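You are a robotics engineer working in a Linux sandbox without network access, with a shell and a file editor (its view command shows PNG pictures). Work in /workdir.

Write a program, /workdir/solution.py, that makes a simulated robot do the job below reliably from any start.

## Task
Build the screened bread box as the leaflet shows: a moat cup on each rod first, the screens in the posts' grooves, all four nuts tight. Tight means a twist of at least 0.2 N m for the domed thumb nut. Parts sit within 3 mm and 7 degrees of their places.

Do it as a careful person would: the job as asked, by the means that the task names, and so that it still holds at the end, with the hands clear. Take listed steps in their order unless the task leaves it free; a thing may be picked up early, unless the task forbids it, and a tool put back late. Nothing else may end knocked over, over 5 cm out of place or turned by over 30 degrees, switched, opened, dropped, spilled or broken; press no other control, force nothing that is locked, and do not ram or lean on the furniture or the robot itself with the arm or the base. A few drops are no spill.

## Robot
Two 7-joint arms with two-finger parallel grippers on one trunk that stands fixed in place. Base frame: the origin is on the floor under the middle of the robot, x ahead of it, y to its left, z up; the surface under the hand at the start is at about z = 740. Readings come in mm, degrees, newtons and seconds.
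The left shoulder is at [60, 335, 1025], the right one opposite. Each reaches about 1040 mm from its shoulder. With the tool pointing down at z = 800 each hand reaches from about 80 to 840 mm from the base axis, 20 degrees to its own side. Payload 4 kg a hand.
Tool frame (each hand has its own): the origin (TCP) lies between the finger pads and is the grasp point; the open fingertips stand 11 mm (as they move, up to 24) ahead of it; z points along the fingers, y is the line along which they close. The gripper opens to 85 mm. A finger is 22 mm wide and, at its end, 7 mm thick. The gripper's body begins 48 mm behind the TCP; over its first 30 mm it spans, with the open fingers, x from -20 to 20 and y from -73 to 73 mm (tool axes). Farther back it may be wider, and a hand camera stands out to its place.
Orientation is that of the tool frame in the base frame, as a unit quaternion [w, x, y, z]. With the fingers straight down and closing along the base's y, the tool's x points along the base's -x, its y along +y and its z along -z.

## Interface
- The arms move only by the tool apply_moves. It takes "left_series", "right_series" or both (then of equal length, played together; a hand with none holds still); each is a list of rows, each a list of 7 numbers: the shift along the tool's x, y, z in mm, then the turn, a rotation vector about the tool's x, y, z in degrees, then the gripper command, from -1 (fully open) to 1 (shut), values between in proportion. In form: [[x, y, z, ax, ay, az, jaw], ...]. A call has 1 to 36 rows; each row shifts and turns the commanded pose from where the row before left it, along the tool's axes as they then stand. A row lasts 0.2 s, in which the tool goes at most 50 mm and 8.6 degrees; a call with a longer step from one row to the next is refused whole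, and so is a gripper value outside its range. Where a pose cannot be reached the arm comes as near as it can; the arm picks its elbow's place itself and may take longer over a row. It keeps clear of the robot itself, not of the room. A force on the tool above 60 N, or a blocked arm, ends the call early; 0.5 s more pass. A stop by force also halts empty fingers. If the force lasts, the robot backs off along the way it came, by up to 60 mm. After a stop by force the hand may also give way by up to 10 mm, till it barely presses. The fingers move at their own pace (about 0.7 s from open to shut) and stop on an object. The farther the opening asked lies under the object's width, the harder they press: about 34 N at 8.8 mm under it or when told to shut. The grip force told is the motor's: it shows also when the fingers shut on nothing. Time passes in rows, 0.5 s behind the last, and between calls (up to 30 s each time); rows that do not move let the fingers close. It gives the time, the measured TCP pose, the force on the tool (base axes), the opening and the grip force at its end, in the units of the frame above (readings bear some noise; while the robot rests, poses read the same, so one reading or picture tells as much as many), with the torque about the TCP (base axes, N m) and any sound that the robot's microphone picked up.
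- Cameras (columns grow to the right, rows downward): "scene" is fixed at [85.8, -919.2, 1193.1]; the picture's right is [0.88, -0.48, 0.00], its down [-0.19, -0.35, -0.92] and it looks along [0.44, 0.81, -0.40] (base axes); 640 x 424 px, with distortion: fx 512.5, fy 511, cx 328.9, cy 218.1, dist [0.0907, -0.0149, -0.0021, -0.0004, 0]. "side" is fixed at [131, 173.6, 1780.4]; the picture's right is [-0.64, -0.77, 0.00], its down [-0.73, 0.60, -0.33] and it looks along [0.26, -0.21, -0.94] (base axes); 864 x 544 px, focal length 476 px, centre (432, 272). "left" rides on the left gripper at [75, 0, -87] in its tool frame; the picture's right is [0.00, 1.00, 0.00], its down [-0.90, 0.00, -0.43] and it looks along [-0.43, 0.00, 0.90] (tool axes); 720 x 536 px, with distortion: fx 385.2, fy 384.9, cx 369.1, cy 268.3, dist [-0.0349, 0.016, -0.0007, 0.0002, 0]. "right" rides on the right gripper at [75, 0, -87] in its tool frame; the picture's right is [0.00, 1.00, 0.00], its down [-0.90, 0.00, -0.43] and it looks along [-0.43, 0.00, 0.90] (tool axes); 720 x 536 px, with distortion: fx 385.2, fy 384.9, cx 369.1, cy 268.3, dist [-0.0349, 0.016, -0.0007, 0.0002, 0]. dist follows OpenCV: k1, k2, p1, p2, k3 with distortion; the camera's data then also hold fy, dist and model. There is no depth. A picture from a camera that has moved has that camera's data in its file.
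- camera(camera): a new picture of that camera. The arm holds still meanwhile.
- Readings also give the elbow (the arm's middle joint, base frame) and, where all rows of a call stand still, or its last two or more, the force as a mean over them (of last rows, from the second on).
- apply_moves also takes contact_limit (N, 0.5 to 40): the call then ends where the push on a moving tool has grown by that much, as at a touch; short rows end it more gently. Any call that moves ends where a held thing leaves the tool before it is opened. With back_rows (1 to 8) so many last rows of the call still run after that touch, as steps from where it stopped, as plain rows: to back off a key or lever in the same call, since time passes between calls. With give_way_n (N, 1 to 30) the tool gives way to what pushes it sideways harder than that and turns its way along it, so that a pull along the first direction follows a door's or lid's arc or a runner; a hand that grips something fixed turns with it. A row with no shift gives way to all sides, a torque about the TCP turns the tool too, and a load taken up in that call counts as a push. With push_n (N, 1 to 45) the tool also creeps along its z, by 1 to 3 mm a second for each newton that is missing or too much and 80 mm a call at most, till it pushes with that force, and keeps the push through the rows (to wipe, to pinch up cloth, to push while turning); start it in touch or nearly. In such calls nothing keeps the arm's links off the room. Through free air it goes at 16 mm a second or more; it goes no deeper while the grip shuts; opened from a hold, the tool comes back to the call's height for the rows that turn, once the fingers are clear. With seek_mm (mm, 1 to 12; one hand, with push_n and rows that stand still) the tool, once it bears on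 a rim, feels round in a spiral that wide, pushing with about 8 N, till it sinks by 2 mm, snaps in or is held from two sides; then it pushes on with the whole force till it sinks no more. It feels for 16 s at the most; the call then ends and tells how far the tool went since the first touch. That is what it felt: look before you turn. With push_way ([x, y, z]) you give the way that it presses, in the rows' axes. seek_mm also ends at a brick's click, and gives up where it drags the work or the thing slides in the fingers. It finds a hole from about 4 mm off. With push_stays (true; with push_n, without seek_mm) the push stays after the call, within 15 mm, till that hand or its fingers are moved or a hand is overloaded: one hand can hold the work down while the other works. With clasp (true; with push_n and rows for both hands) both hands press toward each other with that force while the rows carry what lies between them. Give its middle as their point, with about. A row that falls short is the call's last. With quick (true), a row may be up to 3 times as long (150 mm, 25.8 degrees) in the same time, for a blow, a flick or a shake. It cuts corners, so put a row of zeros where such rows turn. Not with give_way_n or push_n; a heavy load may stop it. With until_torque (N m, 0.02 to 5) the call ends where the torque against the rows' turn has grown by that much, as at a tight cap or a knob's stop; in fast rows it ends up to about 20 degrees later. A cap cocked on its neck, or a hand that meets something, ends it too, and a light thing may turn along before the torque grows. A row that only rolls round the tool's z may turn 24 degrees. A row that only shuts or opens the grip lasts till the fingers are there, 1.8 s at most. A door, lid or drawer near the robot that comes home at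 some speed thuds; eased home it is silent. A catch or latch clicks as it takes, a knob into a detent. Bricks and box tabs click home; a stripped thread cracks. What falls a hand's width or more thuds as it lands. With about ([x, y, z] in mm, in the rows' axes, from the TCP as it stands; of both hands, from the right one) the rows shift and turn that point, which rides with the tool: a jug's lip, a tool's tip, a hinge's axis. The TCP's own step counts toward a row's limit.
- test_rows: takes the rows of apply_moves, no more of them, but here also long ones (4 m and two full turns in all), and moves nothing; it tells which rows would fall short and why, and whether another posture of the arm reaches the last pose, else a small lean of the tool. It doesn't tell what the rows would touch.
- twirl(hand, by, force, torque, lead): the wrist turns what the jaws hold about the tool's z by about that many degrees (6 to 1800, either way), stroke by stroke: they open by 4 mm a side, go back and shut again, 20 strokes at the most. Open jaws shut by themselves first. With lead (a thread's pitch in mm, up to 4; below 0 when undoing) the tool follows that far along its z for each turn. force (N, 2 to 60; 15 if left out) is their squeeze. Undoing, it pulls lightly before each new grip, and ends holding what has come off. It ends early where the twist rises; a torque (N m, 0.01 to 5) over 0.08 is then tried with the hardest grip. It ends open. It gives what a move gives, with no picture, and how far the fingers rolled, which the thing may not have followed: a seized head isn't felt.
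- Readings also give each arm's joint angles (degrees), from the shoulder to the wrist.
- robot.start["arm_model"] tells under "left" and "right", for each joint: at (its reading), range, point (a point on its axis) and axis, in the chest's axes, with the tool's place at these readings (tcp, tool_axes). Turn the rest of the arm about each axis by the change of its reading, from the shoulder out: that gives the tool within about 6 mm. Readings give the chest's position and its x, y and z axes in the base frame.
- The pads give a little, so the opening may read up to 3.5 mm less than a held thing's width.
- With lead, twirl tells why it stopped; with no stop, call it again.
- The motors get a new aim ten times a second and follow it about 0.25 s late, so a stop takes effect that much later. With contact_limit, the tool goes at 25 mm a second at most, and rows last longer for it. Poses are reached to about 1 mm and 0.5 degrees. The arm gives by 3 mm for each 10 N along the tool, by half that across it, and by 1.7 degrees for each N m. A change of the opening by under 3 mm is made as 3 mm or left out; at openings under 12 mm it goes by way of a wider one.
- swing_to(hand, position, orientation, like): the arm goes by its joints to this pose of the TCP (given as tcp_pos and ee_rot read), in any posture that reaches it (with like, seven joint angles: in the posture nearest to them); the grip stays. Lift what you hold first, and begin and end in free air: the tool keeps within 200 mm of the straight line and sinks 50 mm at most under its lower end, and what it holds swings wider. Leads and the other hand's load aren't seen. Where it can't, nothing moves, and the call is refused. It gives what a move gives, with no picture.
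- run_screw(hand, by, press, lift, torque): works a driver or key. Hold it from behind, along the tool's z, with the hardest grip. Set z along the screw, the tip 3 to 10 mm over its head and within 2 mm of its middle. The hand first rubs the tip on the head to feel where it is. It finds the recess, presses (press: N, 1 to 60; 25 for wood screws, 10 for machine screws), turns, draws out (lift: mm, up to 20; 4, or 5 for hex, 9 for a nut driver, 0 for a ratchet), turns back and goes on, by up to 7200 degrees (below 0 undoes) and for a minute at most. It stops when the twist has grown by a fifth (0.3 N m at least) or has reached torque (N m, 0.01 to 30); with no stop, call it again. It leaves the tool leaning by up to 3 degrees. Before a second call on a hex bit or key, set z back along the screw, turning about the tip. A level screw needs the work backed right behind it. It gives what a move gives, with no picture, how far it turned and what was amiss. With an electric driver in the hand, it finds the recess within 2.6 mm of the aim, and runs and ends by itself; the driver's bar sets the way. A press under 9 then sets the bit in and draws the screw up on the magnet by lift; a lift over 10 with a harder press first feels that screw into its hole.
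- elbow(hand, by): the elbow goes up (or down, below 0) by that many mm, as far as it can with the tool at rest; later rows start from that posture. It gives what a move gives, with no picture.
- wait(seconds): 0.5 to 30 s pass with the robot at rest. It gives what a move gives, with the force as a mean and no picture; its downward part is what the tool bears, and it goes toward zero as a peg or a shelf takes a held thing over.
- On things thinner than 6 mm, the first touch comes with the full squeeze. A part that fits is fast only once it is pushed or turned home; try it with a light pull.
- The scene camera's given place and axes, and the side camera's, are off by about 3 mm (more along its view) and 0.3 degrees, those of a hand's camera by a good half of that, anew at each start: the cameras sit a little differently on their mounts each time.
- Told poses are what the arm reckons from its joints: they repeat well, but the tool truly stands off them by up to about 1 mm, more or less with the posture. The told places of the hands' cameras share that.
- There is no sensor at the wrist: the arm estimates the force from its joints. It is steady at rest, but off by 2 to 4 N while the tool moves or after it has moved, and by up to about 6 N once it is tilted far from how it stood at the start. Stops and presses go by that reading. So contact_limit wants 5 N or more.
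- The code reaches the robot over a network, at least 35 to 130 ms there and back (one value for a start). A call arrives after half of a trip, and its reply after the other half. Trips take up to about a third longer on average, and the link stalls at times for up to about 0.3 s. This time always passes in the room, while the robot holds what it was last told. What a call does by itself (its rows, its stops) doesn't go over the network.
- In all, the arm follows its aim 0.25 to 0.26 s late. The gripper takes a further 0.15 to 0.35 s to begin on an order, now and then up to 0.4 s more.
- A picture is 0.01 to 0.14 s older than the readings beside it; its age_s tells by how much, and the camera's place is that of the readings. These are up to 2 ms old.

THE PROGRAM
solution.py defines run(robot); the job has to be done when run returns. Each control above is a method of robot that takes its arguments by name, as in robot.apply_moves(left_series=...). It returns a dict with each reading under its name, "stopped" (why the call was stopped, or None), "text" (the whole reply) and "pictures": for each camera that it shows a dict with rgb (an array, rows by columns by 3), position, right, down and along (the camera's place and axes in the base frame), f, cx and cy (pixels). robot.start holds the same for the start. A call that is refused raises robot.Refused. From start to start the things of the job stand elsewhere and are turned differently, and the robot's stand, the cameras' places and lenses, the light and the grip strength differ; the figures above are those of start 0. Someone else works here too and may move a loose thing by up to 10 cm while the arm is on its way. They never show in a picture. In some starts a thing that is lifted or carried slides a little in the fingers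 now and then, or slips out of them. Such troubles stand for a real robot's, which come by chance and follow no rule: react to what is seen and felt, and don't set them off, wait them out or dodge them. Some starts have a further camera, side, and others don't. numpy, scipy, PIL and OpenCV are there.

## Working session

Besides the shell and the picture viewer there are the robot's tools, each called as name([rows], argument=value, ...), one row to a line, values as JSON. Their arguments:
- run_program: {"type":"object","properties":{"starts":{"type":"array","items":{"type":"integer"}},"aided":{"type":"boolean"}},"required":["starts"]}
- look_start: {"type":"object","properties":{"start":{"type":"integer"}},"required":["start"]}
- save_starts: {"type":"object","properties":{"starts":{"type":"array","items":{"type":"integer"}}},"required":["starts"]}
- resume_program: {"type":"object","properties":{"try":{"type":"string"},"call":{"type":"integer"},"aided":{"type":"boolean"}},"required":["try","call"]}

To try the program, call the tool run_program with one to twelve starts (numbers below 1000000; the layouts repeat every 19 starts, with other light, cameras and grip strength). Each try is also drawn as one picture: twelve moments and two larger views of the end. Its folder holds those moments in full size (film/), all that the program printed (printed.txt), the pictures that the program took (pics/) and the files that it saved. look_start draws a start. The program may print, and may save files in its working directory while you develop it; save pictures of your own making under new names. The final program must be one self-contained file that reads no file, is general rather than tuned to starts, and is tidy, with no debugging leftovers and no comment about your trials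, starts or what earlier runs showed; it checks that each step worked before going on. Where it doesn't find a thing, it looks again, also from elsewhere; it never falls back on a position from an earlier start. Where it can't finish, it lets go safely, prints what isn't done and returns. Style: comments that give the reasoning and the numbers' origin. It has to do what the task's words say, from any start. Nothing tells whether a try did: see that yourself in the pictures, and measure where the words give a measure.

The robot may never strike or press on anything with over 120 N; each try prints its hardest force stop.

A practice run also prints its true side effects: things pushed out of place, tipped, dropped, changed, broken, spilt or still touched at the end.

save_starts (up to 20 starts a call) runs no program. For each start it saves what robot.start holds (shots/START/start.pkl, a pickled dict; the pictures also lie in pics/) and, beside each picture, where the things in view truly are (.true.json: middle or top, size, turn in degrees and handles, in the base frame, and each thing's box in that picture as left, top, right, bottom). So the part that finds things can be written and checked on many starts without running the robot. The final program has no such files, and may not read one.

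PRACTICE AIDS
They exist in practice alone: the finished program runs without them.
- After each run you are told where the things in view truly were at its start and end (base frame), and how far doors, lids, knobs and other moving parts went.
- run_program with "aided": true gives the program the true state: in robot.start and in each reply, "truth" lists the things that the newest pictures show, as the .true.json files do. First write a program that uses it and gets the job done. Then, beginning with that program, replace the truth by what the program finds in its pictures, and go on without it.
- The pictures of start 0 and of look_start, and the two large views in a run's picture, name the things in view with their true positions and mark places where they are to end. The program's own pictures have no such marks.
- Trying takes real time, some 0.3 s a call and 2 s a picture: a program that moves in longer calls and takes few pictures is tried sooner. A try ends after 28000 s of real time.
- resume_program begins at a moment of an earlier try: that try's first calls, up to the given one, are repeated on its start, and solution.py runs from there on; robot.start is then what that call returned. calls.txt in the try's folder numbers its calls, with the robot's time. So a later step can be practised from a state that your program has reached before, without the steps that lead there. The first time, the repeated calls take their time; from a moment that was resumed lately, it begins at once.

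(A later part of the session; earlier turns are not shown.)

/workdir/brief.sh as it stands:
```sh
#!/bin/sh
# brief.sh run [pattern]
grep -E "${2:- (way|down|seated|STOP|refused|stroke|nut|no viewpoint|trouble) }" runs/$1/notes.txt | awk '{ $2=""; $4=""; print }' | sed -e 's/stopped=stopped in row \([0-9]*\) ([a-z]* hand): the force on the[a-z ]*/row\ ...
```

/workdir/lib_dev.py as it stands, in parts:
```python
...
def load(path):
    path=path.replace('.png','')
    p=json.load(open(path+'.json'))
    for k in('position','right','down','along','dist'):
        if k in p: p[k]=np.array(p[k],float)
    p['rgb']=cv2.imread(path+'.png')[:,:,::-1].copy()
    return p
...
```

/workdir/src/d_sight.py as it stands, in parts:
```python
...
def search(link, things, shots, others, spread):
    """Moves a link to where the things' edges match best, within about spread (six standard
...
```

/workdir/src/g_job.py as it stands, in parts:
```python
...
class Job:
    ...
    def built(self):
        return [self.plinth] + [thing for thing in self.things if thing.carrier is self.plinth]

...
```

View /workdir/layouts.png

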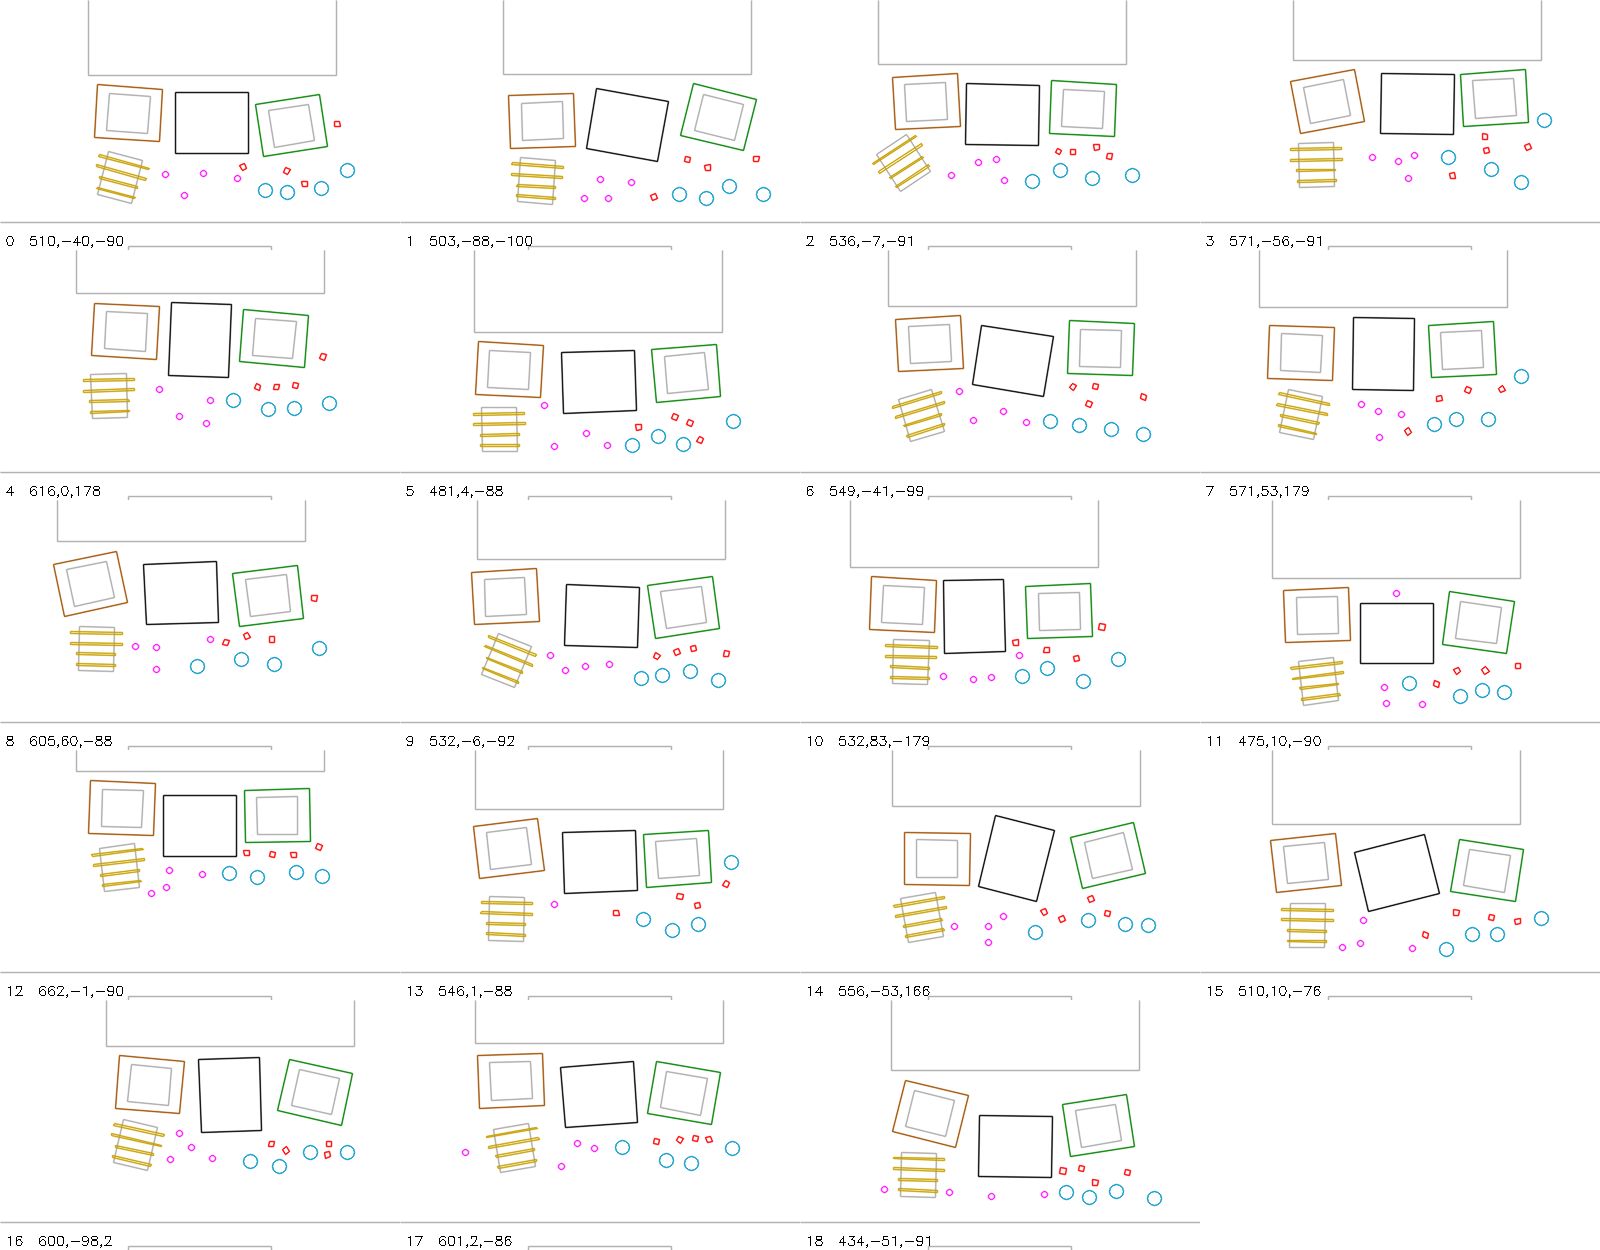

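```bash
cd /workdir && ls runs/025_start0 runs/025_start0/film; ls runs/025_start0/*.png; cat t.py why2.py; W=170 sh brief.sh 025_start0 | tail -60
```

```text
runs/025_start0:
calls.txt
film
film.png
log.pkl
notes.txt
pics
printed.txt
snap.pkl
solution.py

runs/025_start0/film:
00_0s.png
01_46s.png
02_104s.png
03_148s.png
04_192s.png
05_270s.png
06_338s.png
07_470s.png
08_590s.png
09_827s.png
10_970s.png
11_1092s.png
runs/025_start0/film.png
from dev import *
TABLE_BOX=box((190,1000),(-1400,700),(700,737))
def world(s):
    from lib_dev import truth,start
    st=start(s); arms=[Arm(None,n,st) for n in('left','right')]; arms[0].other,arms[1].other=arms[1],arms[0]
    for a in arms:
        st[a.name+'_joint angles']=HOME; P=a.chain.forward(HOME[None])[0][0]; a.link=Link(P,TOOL_SPREAD)
    T=true_things(truth(s)); pl=[t for t in T if t.shape is PLINTH][0]
    S=[t for t in T if 'screen' in t.shape.name]; c=np.mean([t.pose[:3,3] for t in S],0)
    front=max((t.pose[0,3]+abs(t.pose[0,0])*a+abs(t.pose[0,1])*b) for t in T for sh,a,b in((PLINTH,118,98),(FLOOR,105,85),(ROOF,105,85)) if t.shape is sh)+15
    fixed=[TABLE_BOX,TRUNK,box((front+15,front+300),(pl.pose[1,3]-400,pl.pose[1,3]+400),(740,1015)),*placed(upright((*c[:2],740),yaw_of(S[0].pose)),box(57,71,(0,45))[None])]
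    fixed+=[placed(at_height(t.pose,740),box(66,60,(0,19))[None])[0] for t in T if t.shape in(FLOOR,ROOF)]
    return arms,T,pl,fixed+[NECK]
if __name__=='__main__':
  for s in map(int,sys.argv[1:]):
    arms,T,pl,fixed=world(s); out=[]
    obst=lambda part:np.concatenate([fixed,solid([t for t in T if t is not part])])
    for step in CUPS,FLOORS,POSTS,LONG_SCREENS,SHORT_SCREENS,ROOFS,NUTS:
        seats=list(range(len(step.seats)))
        while seats:
            parts=[t for t in T if t.shape is step.shape and t.carrier is None]
            if not parts: break
            t0=time.time(); w=plan(step,arms,parts,seats,pl,obst)
            part,seat=(w.part,w.seat) if w else (parts[0],seats[0])
            out.append(f"{step.shape.name[:5]}:"+(f"{w.arm.name[0]}{w.ease:.0f}{'L' if w.long_way else ''}" if w else 'NONE')+f"/{time.time()-t0:.0f}s")
            part.carrier=pl; part.link=Link(step.seats[seat],[1]*6); seats.remove(seat)
    print(s,*out,flush=True)
from dev import *
def explain(step,arms,parts,seats,plinth,obstacles,G=-3):
    def show(tag,route,ob):
        P=[p for p,_ in route]; gap=room(route,ob); out=[]
        for arm in arms:
            st=strain(arm,P)
            if st>40: out.append('-'); continue
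            J=arm.chain.postures(P[0]); e=arm.chain.follow(J,along(P,40,8))[1].max() if len(J) else -99
            j,e2=posture_for(arm,P,np.concatenate([ob,arm.other.parked]))
            out.append(f"{arm.name[0]}:s{st:.0f} e{e:.0f}/{e2:.0f} p{clearance(placed(P,BODY),arm.other.parked).min():.0f}")
        if gap>G and out!=['-','-']:
            k=int(np.argmin([room(route,np.array([ob[0],b])) for b in ob[1:]]))+1
            print('  ',tag,f'gap {gap:.0f}',*out,ob[k][0].round() if gap<5 else '')
    for gi,grip in enumerate(step.grips):
        for spin in step.spins:
            for part in parts: show(f'take g{gi} {part.pose[:2,3].round()} {yaw_of(part.pose@spin):.0f}',taking(grip,part.pose@spin),obstacles(part))
        for spin in step.spins[::1 if step.shape.period else 3]:
            for seat in seats: S=plinth.pose@step.seats[seat]@spin; show(f'place g{gi} {S[:2,3].round()} {yaw_of(S):.0f}',placing(step,grip,S),obstacles(parts[0]))
if __name__=='__main__':
    for run in sys.argv[1:]:
        S=pickle.load(open(f'runs/{run}/snap.pkl','rb')); r=Re(run,S[-1]['call']); j=r.job
        print(run,'stand fronts',[(round(b[0,1]),round(b[0,0]-b[4,0])) for b in j.fixtures[3:11]])
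        explain(ROOFS,j.arms,j.loose(ROOF),[0],j.plinth,j.obstacles,-30)
112 t248 down height=147.2  force=[0.4, -0.3, 0.4]
116 t258 down slid=0.1  force=[1.0, 0.4, 3.6]
121 t264 seated miss=[ 0. -0.4 0.1 0.2 -0.1 -0.1]
121 t264 way what=cup arm=right at=[ 299. -393. 740.] seat=1 grip=0 ease=28
143 t308 down height=147.6  force=[-1.7, -0.3, 0.3]
147 t318 down slid=-1.1  force=[-1.6, 0.1, -0.2]
152 t324 seated miss=[ 0.8 -0.2 -0.9 -0.4 0.1 0.1]
152 t324 way what=floor board arm=left at=[540. 230. 762.] seat=0 grip=0 ease=28
179 t374 down height=121.5  force=[1.9, 2.7, 1.8]
188 t384 down height=121.6 row11 =[1.0, 4.1, 0.6]
197 t394 down height=114.6  force=[0.2, 4.1, -1.0]
201 t401 down slid=35.4  force=[-0.7, 3.4, -2.1]
211 t416 seated miss=[ 0.4 -0.3 -0.6 -0. 0.1 -0. ]
211 t416 way what=post arm=right at=[ 503. -447. 740.] seat=3 grip=9 ease=25
232 t452 down height=112.1 row10 =[-0.6, 1.1, -0.1]
235 t466 down felt=30.7 text=clock: 466.0 left_tcp_pos: [534.2, 207.1, 1047.5] left_ee_rot: [0.331, 0.555, 0.719, -0.255] left_force: [-1.0, 1.1, 0.2] left_mean force: [-
239 t470 down slid=-0.8  force=[1.4, 0.2, 2.4]
245 t478 seated miss=[-0.4 -0.5 -0.1 -0.1 -0.3 0.1]
245 t478 way what=post arm=left at=[ 371. -142. 740.] seat=1 grip=2 ease=30
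270 t527 down height=106.9  force=[0.1, -2.0, -0.3]
274 t535 down slid=-0.3  force=[-1.1, -3.1, 1.5]
280 t542 seated miss=[-0.2 0.6 -0.2 0. 0.4 0.7]
280 t542 way what=post arm=left at=[ 353. -277. 740.] seat=0 grip=10 ease=32
302 t583 down height=106.5  force=[0.7, -0.7, 1.6]
306 t592 down slid=0.1  force=[3.2, -1.8, 3.8]
312 t599 seated miss=[-0.2 -0.1 -0.3 -0.2 -0.1 -0.5]
312 t599 way what=post arm=right at=[ 314. -337. 740.] seat=2 grip=9 ease=21
333 t638 down height=107.0  force=[0.1, -0.7, 0.1]
337 t646 down slid=0.1  force=[-2.1, 1.9, 3.3]
343 t653 seated miss=[ 0.9 -0.1 -0.1 0.2 -0.2 -0.1]
343 t653 way what=long screen arm=right at=[382. 245. 746.] seat=0 grip=1 ease=31
367 t693 down height=86.1  force=[-1.1, 0.4, -0.3]
371 t701 down slid=-0.1  force=[-0.3, -0.5, 2.5]
376 t707 seated miss=[ 0.2 1.2 -0.1 -0.2 -0.2 0.4]
376 t707 way what=long screen arm=right at=[349. 254. 746.] seat=1 grip=2 ease=36
401 t754 down height=86.9  force=[0.8, 0.4, -1.0]
405 t763 down slid=-0.6  force=[0.7, -1.0, 4.7]
410 t769 seated miss=[ 0.2 -0. -0.6 -0. -0.3 -0. ]
410 t769 way what=short screen arm=right at=[316. 262. 746.] seat=0 grip=1 ease=22
431 t810 down height=86.6  force=[0.6, -1.5, 0.8]
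435 t818 down slid=0.3  force=[1.9, -0.8, 3.0]
440 t830 seated miss=[ 0.1 -0.5 -0. -0.6 -0.2 0.2]
440 t830 way what=short screen arm=right at=[283. 271. 746.] seat=1 grip=1 ease=24
464 t869 down height=86.8  force=[-1.5, -0.1, 0.9]
468 t877 down slid=0.1  force=[0.2, -3.0, 1.5]
473 t883 seated miss=[-0. -0.7 0. -0.5 0.1 0. ]
473 t883 way what=roof arm=right at=[ 501. -296. 762.] seat=0 grip=3 ease=15
503 t938 down height=11.5  force=[-0.7, 0.2, 1.2]
509 t948 seated miss=[ 0.2 -0.8 -0.2 0.1 -0. 0.2]
509 t948 way what=nut arm=left at=[ 316. -149. 740.] seat=0 grip=4 ease=30
536 t995 down height=16.6 row5 =[0.6, 0.2, 1.4]
537 t1002 STOP why=stopped in row 3 (left hand): it sank and bears again, or is held from two sides; the commanded pose is now the measured one
539 t1002 down felt=9.4 text=clock: 1001.9 left_tcp_pos: [576.3, -112.6, 941.2] left_ee_rot: [0.278, 0.688, -0.651, 0.161] left_force: [1.8, -0.1, 2.0] left_mean force: [
551 t1016 down height=20.8 row4 =[-0.2, 0.7, 1.6]
552 t1023 STOP why=stopped in row 3 (left hand): it sank and bears again, or is held from two sides; the commanded pose is now the measured one
554 t1023 down felt=12.6 text=clock: 1022.7 left_tcp_pos: [574.1, -112.7, 938.0] left_ee_rot: [0.285, 0.69, -0.648, 0.149] left_force: [1.6, 1.1, 0.5] left_mean force: [0
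566 t1037 down height=17.5 row6 =[1.7, -1.5, 2.2]
569 t1056 down felt=14.3 text=clock: 1055.9 left_tcp_pos: [589.9, -104.1, 935.0] left_ee_rot: [0.231, 0.7, -0.666, 0.114] left_force: [0.7, 0.4, 9.4] left_mean force: [1.
581 t1069 down height=17.8 row4 =[-0.1, -1.5, 1.2]
584 t1079 down felt=18.3 text=clock: 1079.0 left_tcp_pos: [565.6, -109.0, 937.1] left_ee_rot: [0.226, 0.709, -0.652, 0.142] left_force: [1.5, -0.1, 9.2] left_mean force: 
```

View /workdir/start0/pics/000_scene.png

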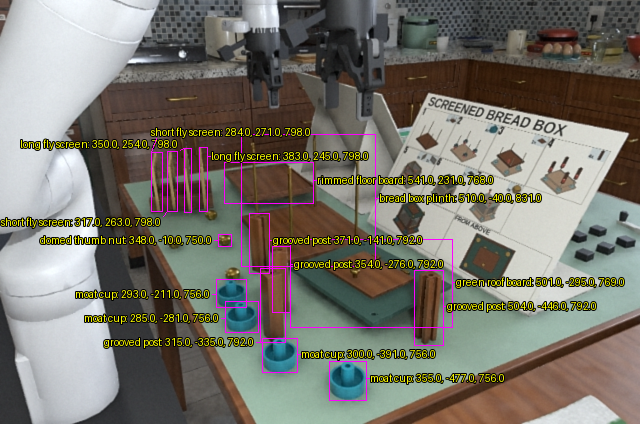

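```bash
cd /workdir && ls exp runs | head -80; grep -l twirl runs/*/calls.txt; for f in $(grep -l twirl runs/*/calls.txt); do d=$(dirname $f); echo == $d; grep -n twirl $f | cut -c1-200 | head -8; tail -12 $d/printed.txt | cut -c1-260; done
```

```text
exp:
cup.py
cup2.py
floor.py
floor2.py
nut.py
post.py
scr.py
stop.py
survey.py
trunk.py

runs:
002_start0
003_start0
004_start0
005_start0
006_start0
007_start0
007_start1
007_start12
007_start4
008_start0
009_start0
010_start0
011_start0
012_start0
013_start0
014_start0
015_start0
016_start0
017_start0
018_start20
018_start21
018_start22
018_start24
018_start25
018_start26
018_start27
018_start28
018_start29
018_start30
019_start23
019_start31
019_start33
019_start34
019_start35
019_start36
019_start37
020_start0
021_start0
021_start1
021_start2
022_start0
022_start1
023_start0
023_start1
023_start11
023_start2
023_start5
023_start6
024_start0
024_start1
024_start2
024_start6
025_start0
025_start1
025_start2
025_start3
025_start6
025_start9
runs/017_start0/calls.txt
== runs/017_start0
19:19 67.6 s twirl
21:21 100.0 s twirl
23:23 132.4 s twirl
25:25 165.4 s twirl
r [390.  -16.6 966.6] e [-0.3  0.  -0.1] [0.2  0.25 0.26] F [-2.0, -0.5, -0.2] w 85.1
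    domed thumb nut [440.0, 50.0, 939.0] -51.0 0 [929.0, 949.0]
STOP : the force on the tool changed by as muc l [440.  50. 930.] e [ 0.2  0.2 10.1] [-0.11  0.23 -0.23] F [0.7, -1.2, 2.1] w 25.9
    domed thumb nut [440.0, 50.0, 925.0] -51.0 0 [915.0, 935.0]
{'stopped': None, 'clock': 67.6, 'left_tcp_pos': [440.0, 50.7, 939.3], 'left_ee_rot': [0.003, 0.002, 1.0, 0.0], 'left_force': [0.0, -1.3, 0.9], 'left_ft_torque': [0.09, 0.08, 0.05], 'left_width': 38.9, 'left_grasp_force': 0.2, 'left_joint angles': [-0.8, 45.1,
    domed thumb nut [440.0, 51.0, 924.0] -51.0 0 [914.0, 934.0]
{'stopped': None, 'clock': 100.0, 'left_tcp_pos': [439.8, 51.3, 939.1], 'left_ee_rot': [0.003, -0.002, 1.0, -0.003], 'left_force': [-0.1, -1.5, -0.2], 'left_ft_torque': [0.21, 0.0, 0.07], 'left_width': 38.9, 'left_grasp_force': 0.0, 'left_joint angles': [3.2, 
    domed thumb nut [440.0, 51.0, 923.0] -51.0 0 [913.0, 933.0]
{'stopped': None, 'clock': 132.4, 'left_tcp_pos': [439.7, 52.2, 938.0], 'left_ee_rot': [0.002, 0.002, 1.0, -0.006], 'left_force': [0.7, -1.7, 0.9], 'left_ft_torque': [0.27, 0.15, 0.03], 'left_width': 38.9, 'left_grasp_force': 0.1, 'left_joint angles': [5.2, 36
    domed thumb nut [440.0, 52.0, 922.0] -52.0 0 [912.0, 932.0]
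{'stopped': None, 'clock': 165.4, 'left_tcp_pos': [439.4, 52.8, 936.9], 'left_ee_rot': [0.0, 0.004, 1.0, -0.009], 'left_force': [0.3, -1.2, -0.9], 'left_ft_torque': [0.1, 0.1, 0.11], 'left_width': 38.9, 'left_grasp_force': 0.1, 'left_joint angles': [4.0, 37.2,
    domed thumb nut [440.0, 53.0, 921.0] -52.0 0 [911.0, 931.0]
```

```bash
cd /workdir && grep -n -A40 "short screen" runs/025_start2/notes.txt | tail -48 | cut -c1-230 | head -34; python3 - <<'E'
import pickle,numpy as np
np.set_printoptions(suppress=True,precision=3)
L=pickle.load(open('runs/025_start0/log.pkl','rb'))
for n,k,r in L[505:530]:
    if n=='apply_moves':
        a='left' if 'left_series' in k else 'right'
        print(n,a,len(k[a+'_series']),r[a+'_ft_torque'],r[a+'_force'],r[a+'_width'],r[a+'_grasp_force'])
print(L[0][2]['arm_model']['left']['range'])
print([k for k in L[520][2]])
E
```

```text
167- 439 p178 t828 c134 line miss=[-0.3   1.58 -0.35 -0.18  0.01 -1.25] offset=3.29
168- 442 p180 t833 c136 measure match=[(105, (0.68)), (189, (0.68))] built=[(0.72), (0.53)] at=[535.6  83.8 882.3] tilt=0.1 true-est=[0.5 0.2] foot=882.0 plinth=[1.2 0.4]
169- 442 p180 t833 c136 down height=87.0 stopped=None force=[0.0, 1.6, 2.2]
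170- 446 p182 t841 c137 measure match=[(57, (0.69)), (138, (0.63))] built=[(0.68), (0.49)] at=[535.   84.5 795.8] tilt=0.1 true-est=[ 1.  -0.5] foot=796.0 plinth=[1.3 0. ]
171- 446 p182 t841 c137 down slid=0.3 stopped=None force=[0.0, -0.5, 5.8]
172- 451 p184 t847 c139 measure match=[(196, (0.86)), (158, (0.62))] built=[(0.68), (0.51)] at=[535.2  83.8 795.8] tilt=0.3 true-est=[0.9 0.4] foot=796.0 plinth=[1.2 0.2]
173- 451 p184 t847 c139 seated miss=[-0.5 -0.7  0.3  0.2 -0.1  0.5]
174: 451 p184 t847 c139 way what=short screen arm=right at=[337. 284. 746.] seat=0 grip=2 ease=27
175- 455 p185 t861 c139 close ranked=[(26.82)] near=[('shor', 68, (0.77))] at=[337.3 283.6 745.9] tilt=0.0 true-est=[ 0.7 -0.6] foot=746.0 plinth=[1.2 0.2]
176- 462 p186 t870 c139 measure match=[(180, (0.58))] built=[0.0] at=[337.5 284.  933.5] tilt=1.0 true-est=[ 0.4 -1.1] foot=941.0 plinth=[1.2 0.2]
177- 466 p188 t879 c141 measure match=[(180, (0.61)), (128, (0.55))] built=[(0.62), (0.67)] at=[535.1 -95.7 932.4] tilt=0.7 true-est=[-0.3  0. ] foot=942.0 plinth=[ 0.8 -0.5]
178- 469 p190 t883 c143 measure match=[(184, (0.58)), (157, (0.53))] built=[(0.56), (0.68)] at=[535.2 -94.5 903.7] tilt=0.5 true-est=[ 0.1 -0.7] foot=914.0 plinth=[ 1.  -0.5]
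179- 469 p190 t883 c143 line miss=[ 1.22  0.67 -1.98 -0.18 -0.43 -0.81] offset=2.01
180- 472 p192 t886 c145 measure match=[(186, (0.56)), (155, (0.48))] built=[(0.58), (0.67)] at=[534.7 -94.8 904.2] tilt=0.1 true-est=[ 0.4 -0.3] foot=916.0 plinth=[ 1.1 -0.4]
181- 472 p192 t886 c145 line miss=[ 0.56  1.12 -1.37 -0.03 -0.07  0.37] offset=1.64
182- 475 p194 t889 c147 measure match=[(187, (0.56)), (156, (0.45))] built=[(0.57), (0.66)] at=[534.4 -95.  903.9] tilt=0.0 true-est=[ 0.6 -0. ] foot=918.0 plinth=[ 1.1 -0.5]
183- 475 p194 t889 c147 line miss=[ 0.11 -0.01 -1.95 -0.04 -0.    1.19] offset=1.38
184- 478 p196 t894 c149 measure match=[(179, (0.58)), (173, (0.43))] built=[(0.57), (0.65)] at=[533.7 -94.5 889.1] tilt=0.4 true-est=[ 0.9 -0.5] foot=900.0 plinth=[ 1.  -0.5]
185- 478 p196 t894 c149 down height=92.9 stopped=stopped in row 10 (right hand): the force on the t force=[-0.1, 0.9, 3.4]
186- 481 p198 t898 c151 measure match=[(183, (0.57)), (156, (0.46))] built=[(0.58), (0.66)] at=[533.7 -92.7 905.5] tilt=0.2 true-est=[ 0.2 -0.4] foot=918.0 plinth=[ 1.  -0.4]
187- 481 p198 t898 c151 line miss=[-0.37  2.96 -0.16 -0.2   0.11 -1.36] offset=4.81
188- 484 p200 t901 c152 measure match=[(175, (0.56)), (160, (0.45))] built=[(0.57), (0.66)] at=[534.1 -95.2 903.6] tilt=0.4 true-est=[ 0.2 -0.6] foot=918.0 plinth=[ 1.  -0.5]
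189- 484 p200 t901 c152 line miss=[-0.28 -0.09 -2.08  0.23 -0.35  1.35] offset=2.23
190- 487 p202 t904 c154 measure match=[(184, (0.56)), (156, (0.48))] built=[(0.59), (0.67)] at=[534.5 -94.6 904.5] tilt=0.2 true-est=[ 0.3 -0.4] foot=919.0 plinth=[ 1.  -0.4]
191- 487 p202 t904 c154 line miss=[ 0.53  1.01 -1.18 -0.06  0.15 -1.66] offset=3.08
192- 490 p204 t908 c156 measure match=[(179, (0.57)), (174, (0.44))] built=[(0.56), (0.65)] at=[534.6 -95.8 886.6] tilt=0.0 true-est=[ 0.4 -0.2] foot=897.0 plinth=[ 1.  -0.5]
193- 490 p204 t908 c156 down height=90.7 stopped=None force=[-0.3, 0.7, 2.2]
194- 493 p206 t912 c158 measure match=[(182, (0.59)), (155, (0.5))] built=[(0.57), (0.66)] at=[534.4 -94.  904.6] tilt=0.1 true-est=[ 0.7 -1.1] foot=916.0 plinth=[ 1.  -0.3]
195- 493 p206 t912 c158 line miss=[ 0.39  1.64 -1.   -0.09 -0.1  -0.12] offset=1.95
196- 496 p208 t916 c160 measure match=[(175, (0.57)), (160, (0.48))] built=[(0.57), (0.67)] at=[535.2 -95.4 903.4] tilt=0.2 true-est=[ 0.  -0.7] foot=917.0 plinth=[ 1.1 -0.6]
197- 496 p208 t916 c160 line miss=[ 0.8  -0.43 -2.36 -0.06 -0.2   0.83] offset=1.58
198- 499 p210 t919 c162 measure match=[(184, (0.56)), (159, (0.46))] built=[(0.57), (0.68)] at=[534.1 -95.  903.7] tilt=0.1 true-est=[ 0.9 -0.1] foot=919.0 plinth=[ 1.1 -0.4]
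199- 499 p210 t919 c162 line miss=[ 0.07  0.38 -1.91 -0.13 -0.02 -1.12] offset=1.84
200- 502 p212 t924 c164 measure match=[(175, (0.59)), (173, (0.44))] built=[(0.53), (0.66)] at=[534.9 -96.3 886.9] tilt=0.1 true-est=[ 0.  -0.7] foot=898.0 plinth=[ 0.9 -0.4]
apply_moves right 6 [-0.37, 0.07, 0.12] [-0.4, 1.2, 1.1] 15.5 0.2
apply_moves right 8 [-0.23, 0.11, 0.3] [1.3, 0.8, -0.4] 15.5 0.1
apply_moves right 1 [-0.32, 0.18, 0.08] [0.0, 1.9, 0.9] 15.5 0.1
apply_moves left 4 [0.02, 0.18, 0.07] [0.6, -0.8, 0.8] 38.9 0.0
apply_moves left 1 [-0.11, 0.23, 0.06] [0.4, -0.6, -0.3] 38.9 0.1
apply_moves left 7 [0.15, 0.26, 0.17] [0.6, -0.8, 2.2] 38.9 0.1
apply_moves left 1 [0.05, 0.3, -0.06] [1.0, -0.7, 1.9] 25.9 33.3
apply_moves left 1 [0.04, 0.3, -0.05] [0.6, -0.7, 1.4] 25.9 33.8
apply_moves left 4 [-0.01, 0.4, -0.25] [1.2, -0.2, -0.8] 25.9 34.4
apply_moves left 7 [-0.14, 0.4, -0.13] [0.6, -0.3, -1.6] 25.9 34.3
apply_moves left 13 [-0.02, 0.42, 0.02] [0.6, -1.7, -0.4] 25.9 34.0
apply_moves left 5 [0.15, 0.23, 0.06] [1.2, -0.8, 1.4] 25.9 33.6
apply_moves left 6 [0.18, 0.39, 0.08] [1.6, -1.5, 0.3] 25.9 34.3
[[-175.0, 175.0], [-126.0, 126.0], [-175.0, 175.0], [2.0, 145.0], [-175.0, 175.0], [-117.0, 117.0], [-175.0, 175.0]]
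['stopped', 'text', 'taken', 'truth', 'pictures']
```

```bash
cd /workdir && python3 - <<'E'
import glob,re,numpy as np,collections
near=collections.defaultdict(list); built=[]; match=collections.defaultdict(list)
for f in glob.glob('runs/025_*/notes.txt'):
    what=''
    for l in open(f):
        if ' way ' in l: what=re.search(r'what=(\w+)',l).group(1)
        if ' close ' in l:
            for n,c,a in re.findall(r"\('(\w+)', (\d+), \(([\d.]+)\)\)",l): near[n].append((float(a),int(c),f[5:15],l[:5]))
        if ' measure ' in l:
            b=[float(x) for x in re.findall(r'[\d.]+',re.search(r'built=\[(.*?)\]',l).group(1))]
            m=[(int(c),float(a)) for c,a in re.findall(r'\((\d+), \(([\d.]+)\)\)',l)]
            if len(b)==2: built.append((max(b),min(b),what,f[5:15],l[:5])); match[what].append(round(sum(c*a for c,a in m)/max(1,sum(c for c,a in m)),2))
for n,v in near.items(): print(n,len(v),[x for x in sorted(v) if x[1]>15][:5])
print(sorted(built)[:8]); print(np.percentile([b[1] for b in built],[1,5,50]))
for w,v in match.items(): print(w,len(v),np.percentile(v,[0,5,50]))
E
```

```text
plin 40 [(0.28, 24, '025_start1', ' 299 '), (0.32, 45, '025_start3', ' 229 '), (0.33, 69, '025_start2', ' 602 '), (0.35, 57, '025_start6', ' 506 '), (0.42, 60, '025_start2', ' 275 ')]
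floo 35 [(0.1, 25, '025_start1', '  34 '), (0.16, 57, '025_start2', ' 602 '), (0.32, 24, '025_start0', '  65 '), (0.42, 132, '025_start2', ' 207 '), (0.44, 117, '025_start2', ' 133 ')]
roof 50 [(0.35, 323, '025_start6', ' 157 '), (0.44, 49, '025_start6', ' 377 '), (0.51, 316, '025_start9', ' 162 '), (0.52, 195, '025_start9', ' 298 '), (0.53, 108, '025_start0', ' 285 ')]
post 165 [(0.07, 22, '025_start6', ' 506 '), (0.28, 23, '025_start2', ' 602 '), (0.36, 49, '025_start2', ' 569 '), (0.37, 127, '025_start6', '  95 '), (0.38, 89, '025_start6', ' 157 ')]
cup 128 [(0.09, 20, '025_start2', ' 569 '), (0.13, 26, '025_start2', ' 133 '), (0.38, 54, '025_start0', ' 478 '), (0.39, 138, '025_start6', ' 157 '), (0.4, 37, '025_start9', '  35 ')]
nut 63 [(0.22, 56, '025_start2', ' 602 '), (0.23, 25, '025_start2', ' 133 '), (0.23, 28, '025_start6', ' 281 '), (0.23, 37, '025_start6', ' 377 '), (0.24, 58, '025_start6', ' 506 ')]
long 39 [(0.04, 33, '025_start2', ' 569 '), (0.19, 38, '025_start1', ' 299 '), (0.22, 38, '025_start1', ' 299 '), (0.25, 30, '025_start2', ' 602 '), (0.32, 48, '025_start6', ' 241 ')]
shor 50 [(0.05, 34, '025_start1', ' 299 '), (0.2, 26, '025_start1', ' 299 '), (0.21, 41, '025_start6', ' 209 '), (0.46, 24, '025_start9', ' 162 '), (0.5, 122, '025_start2', ' 569 ')]
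[(0.54, 0.53, 'roof', '025_start6', ' 490 '), (0.57, 0.52, 'roof', '025_start6', ' 493 '), (0.57, 0.54, 'cup', '025_start9', '  77 '), (0.57, 0.55, 'roof', '025_start0', ' 497 '), (0.57, 0.55, 'roof', '025_start0', ' 500 '), (0.57, 0.57, 'short', '025_start6', ' 454 '), (0.57, 0.57, 'short', '025_start6', ' 457 '), (0.58, 0.55, 'cup', '025_start9', '  56 ')]
[0.5  0.54 0.66]
cup 127 [0.51  0.543 0.69 ]
floor 80 [0.52 0.53 0.64]
post 132 [0.51 0.53 0.63]
long 57 [0.55 0.59 0.67]
short 88 [0.47   0.5035 0.655 ]
roof 13 [0.55  0.556 0.6  ]
nut 33 [0.21  0.226 0.28 ]
```

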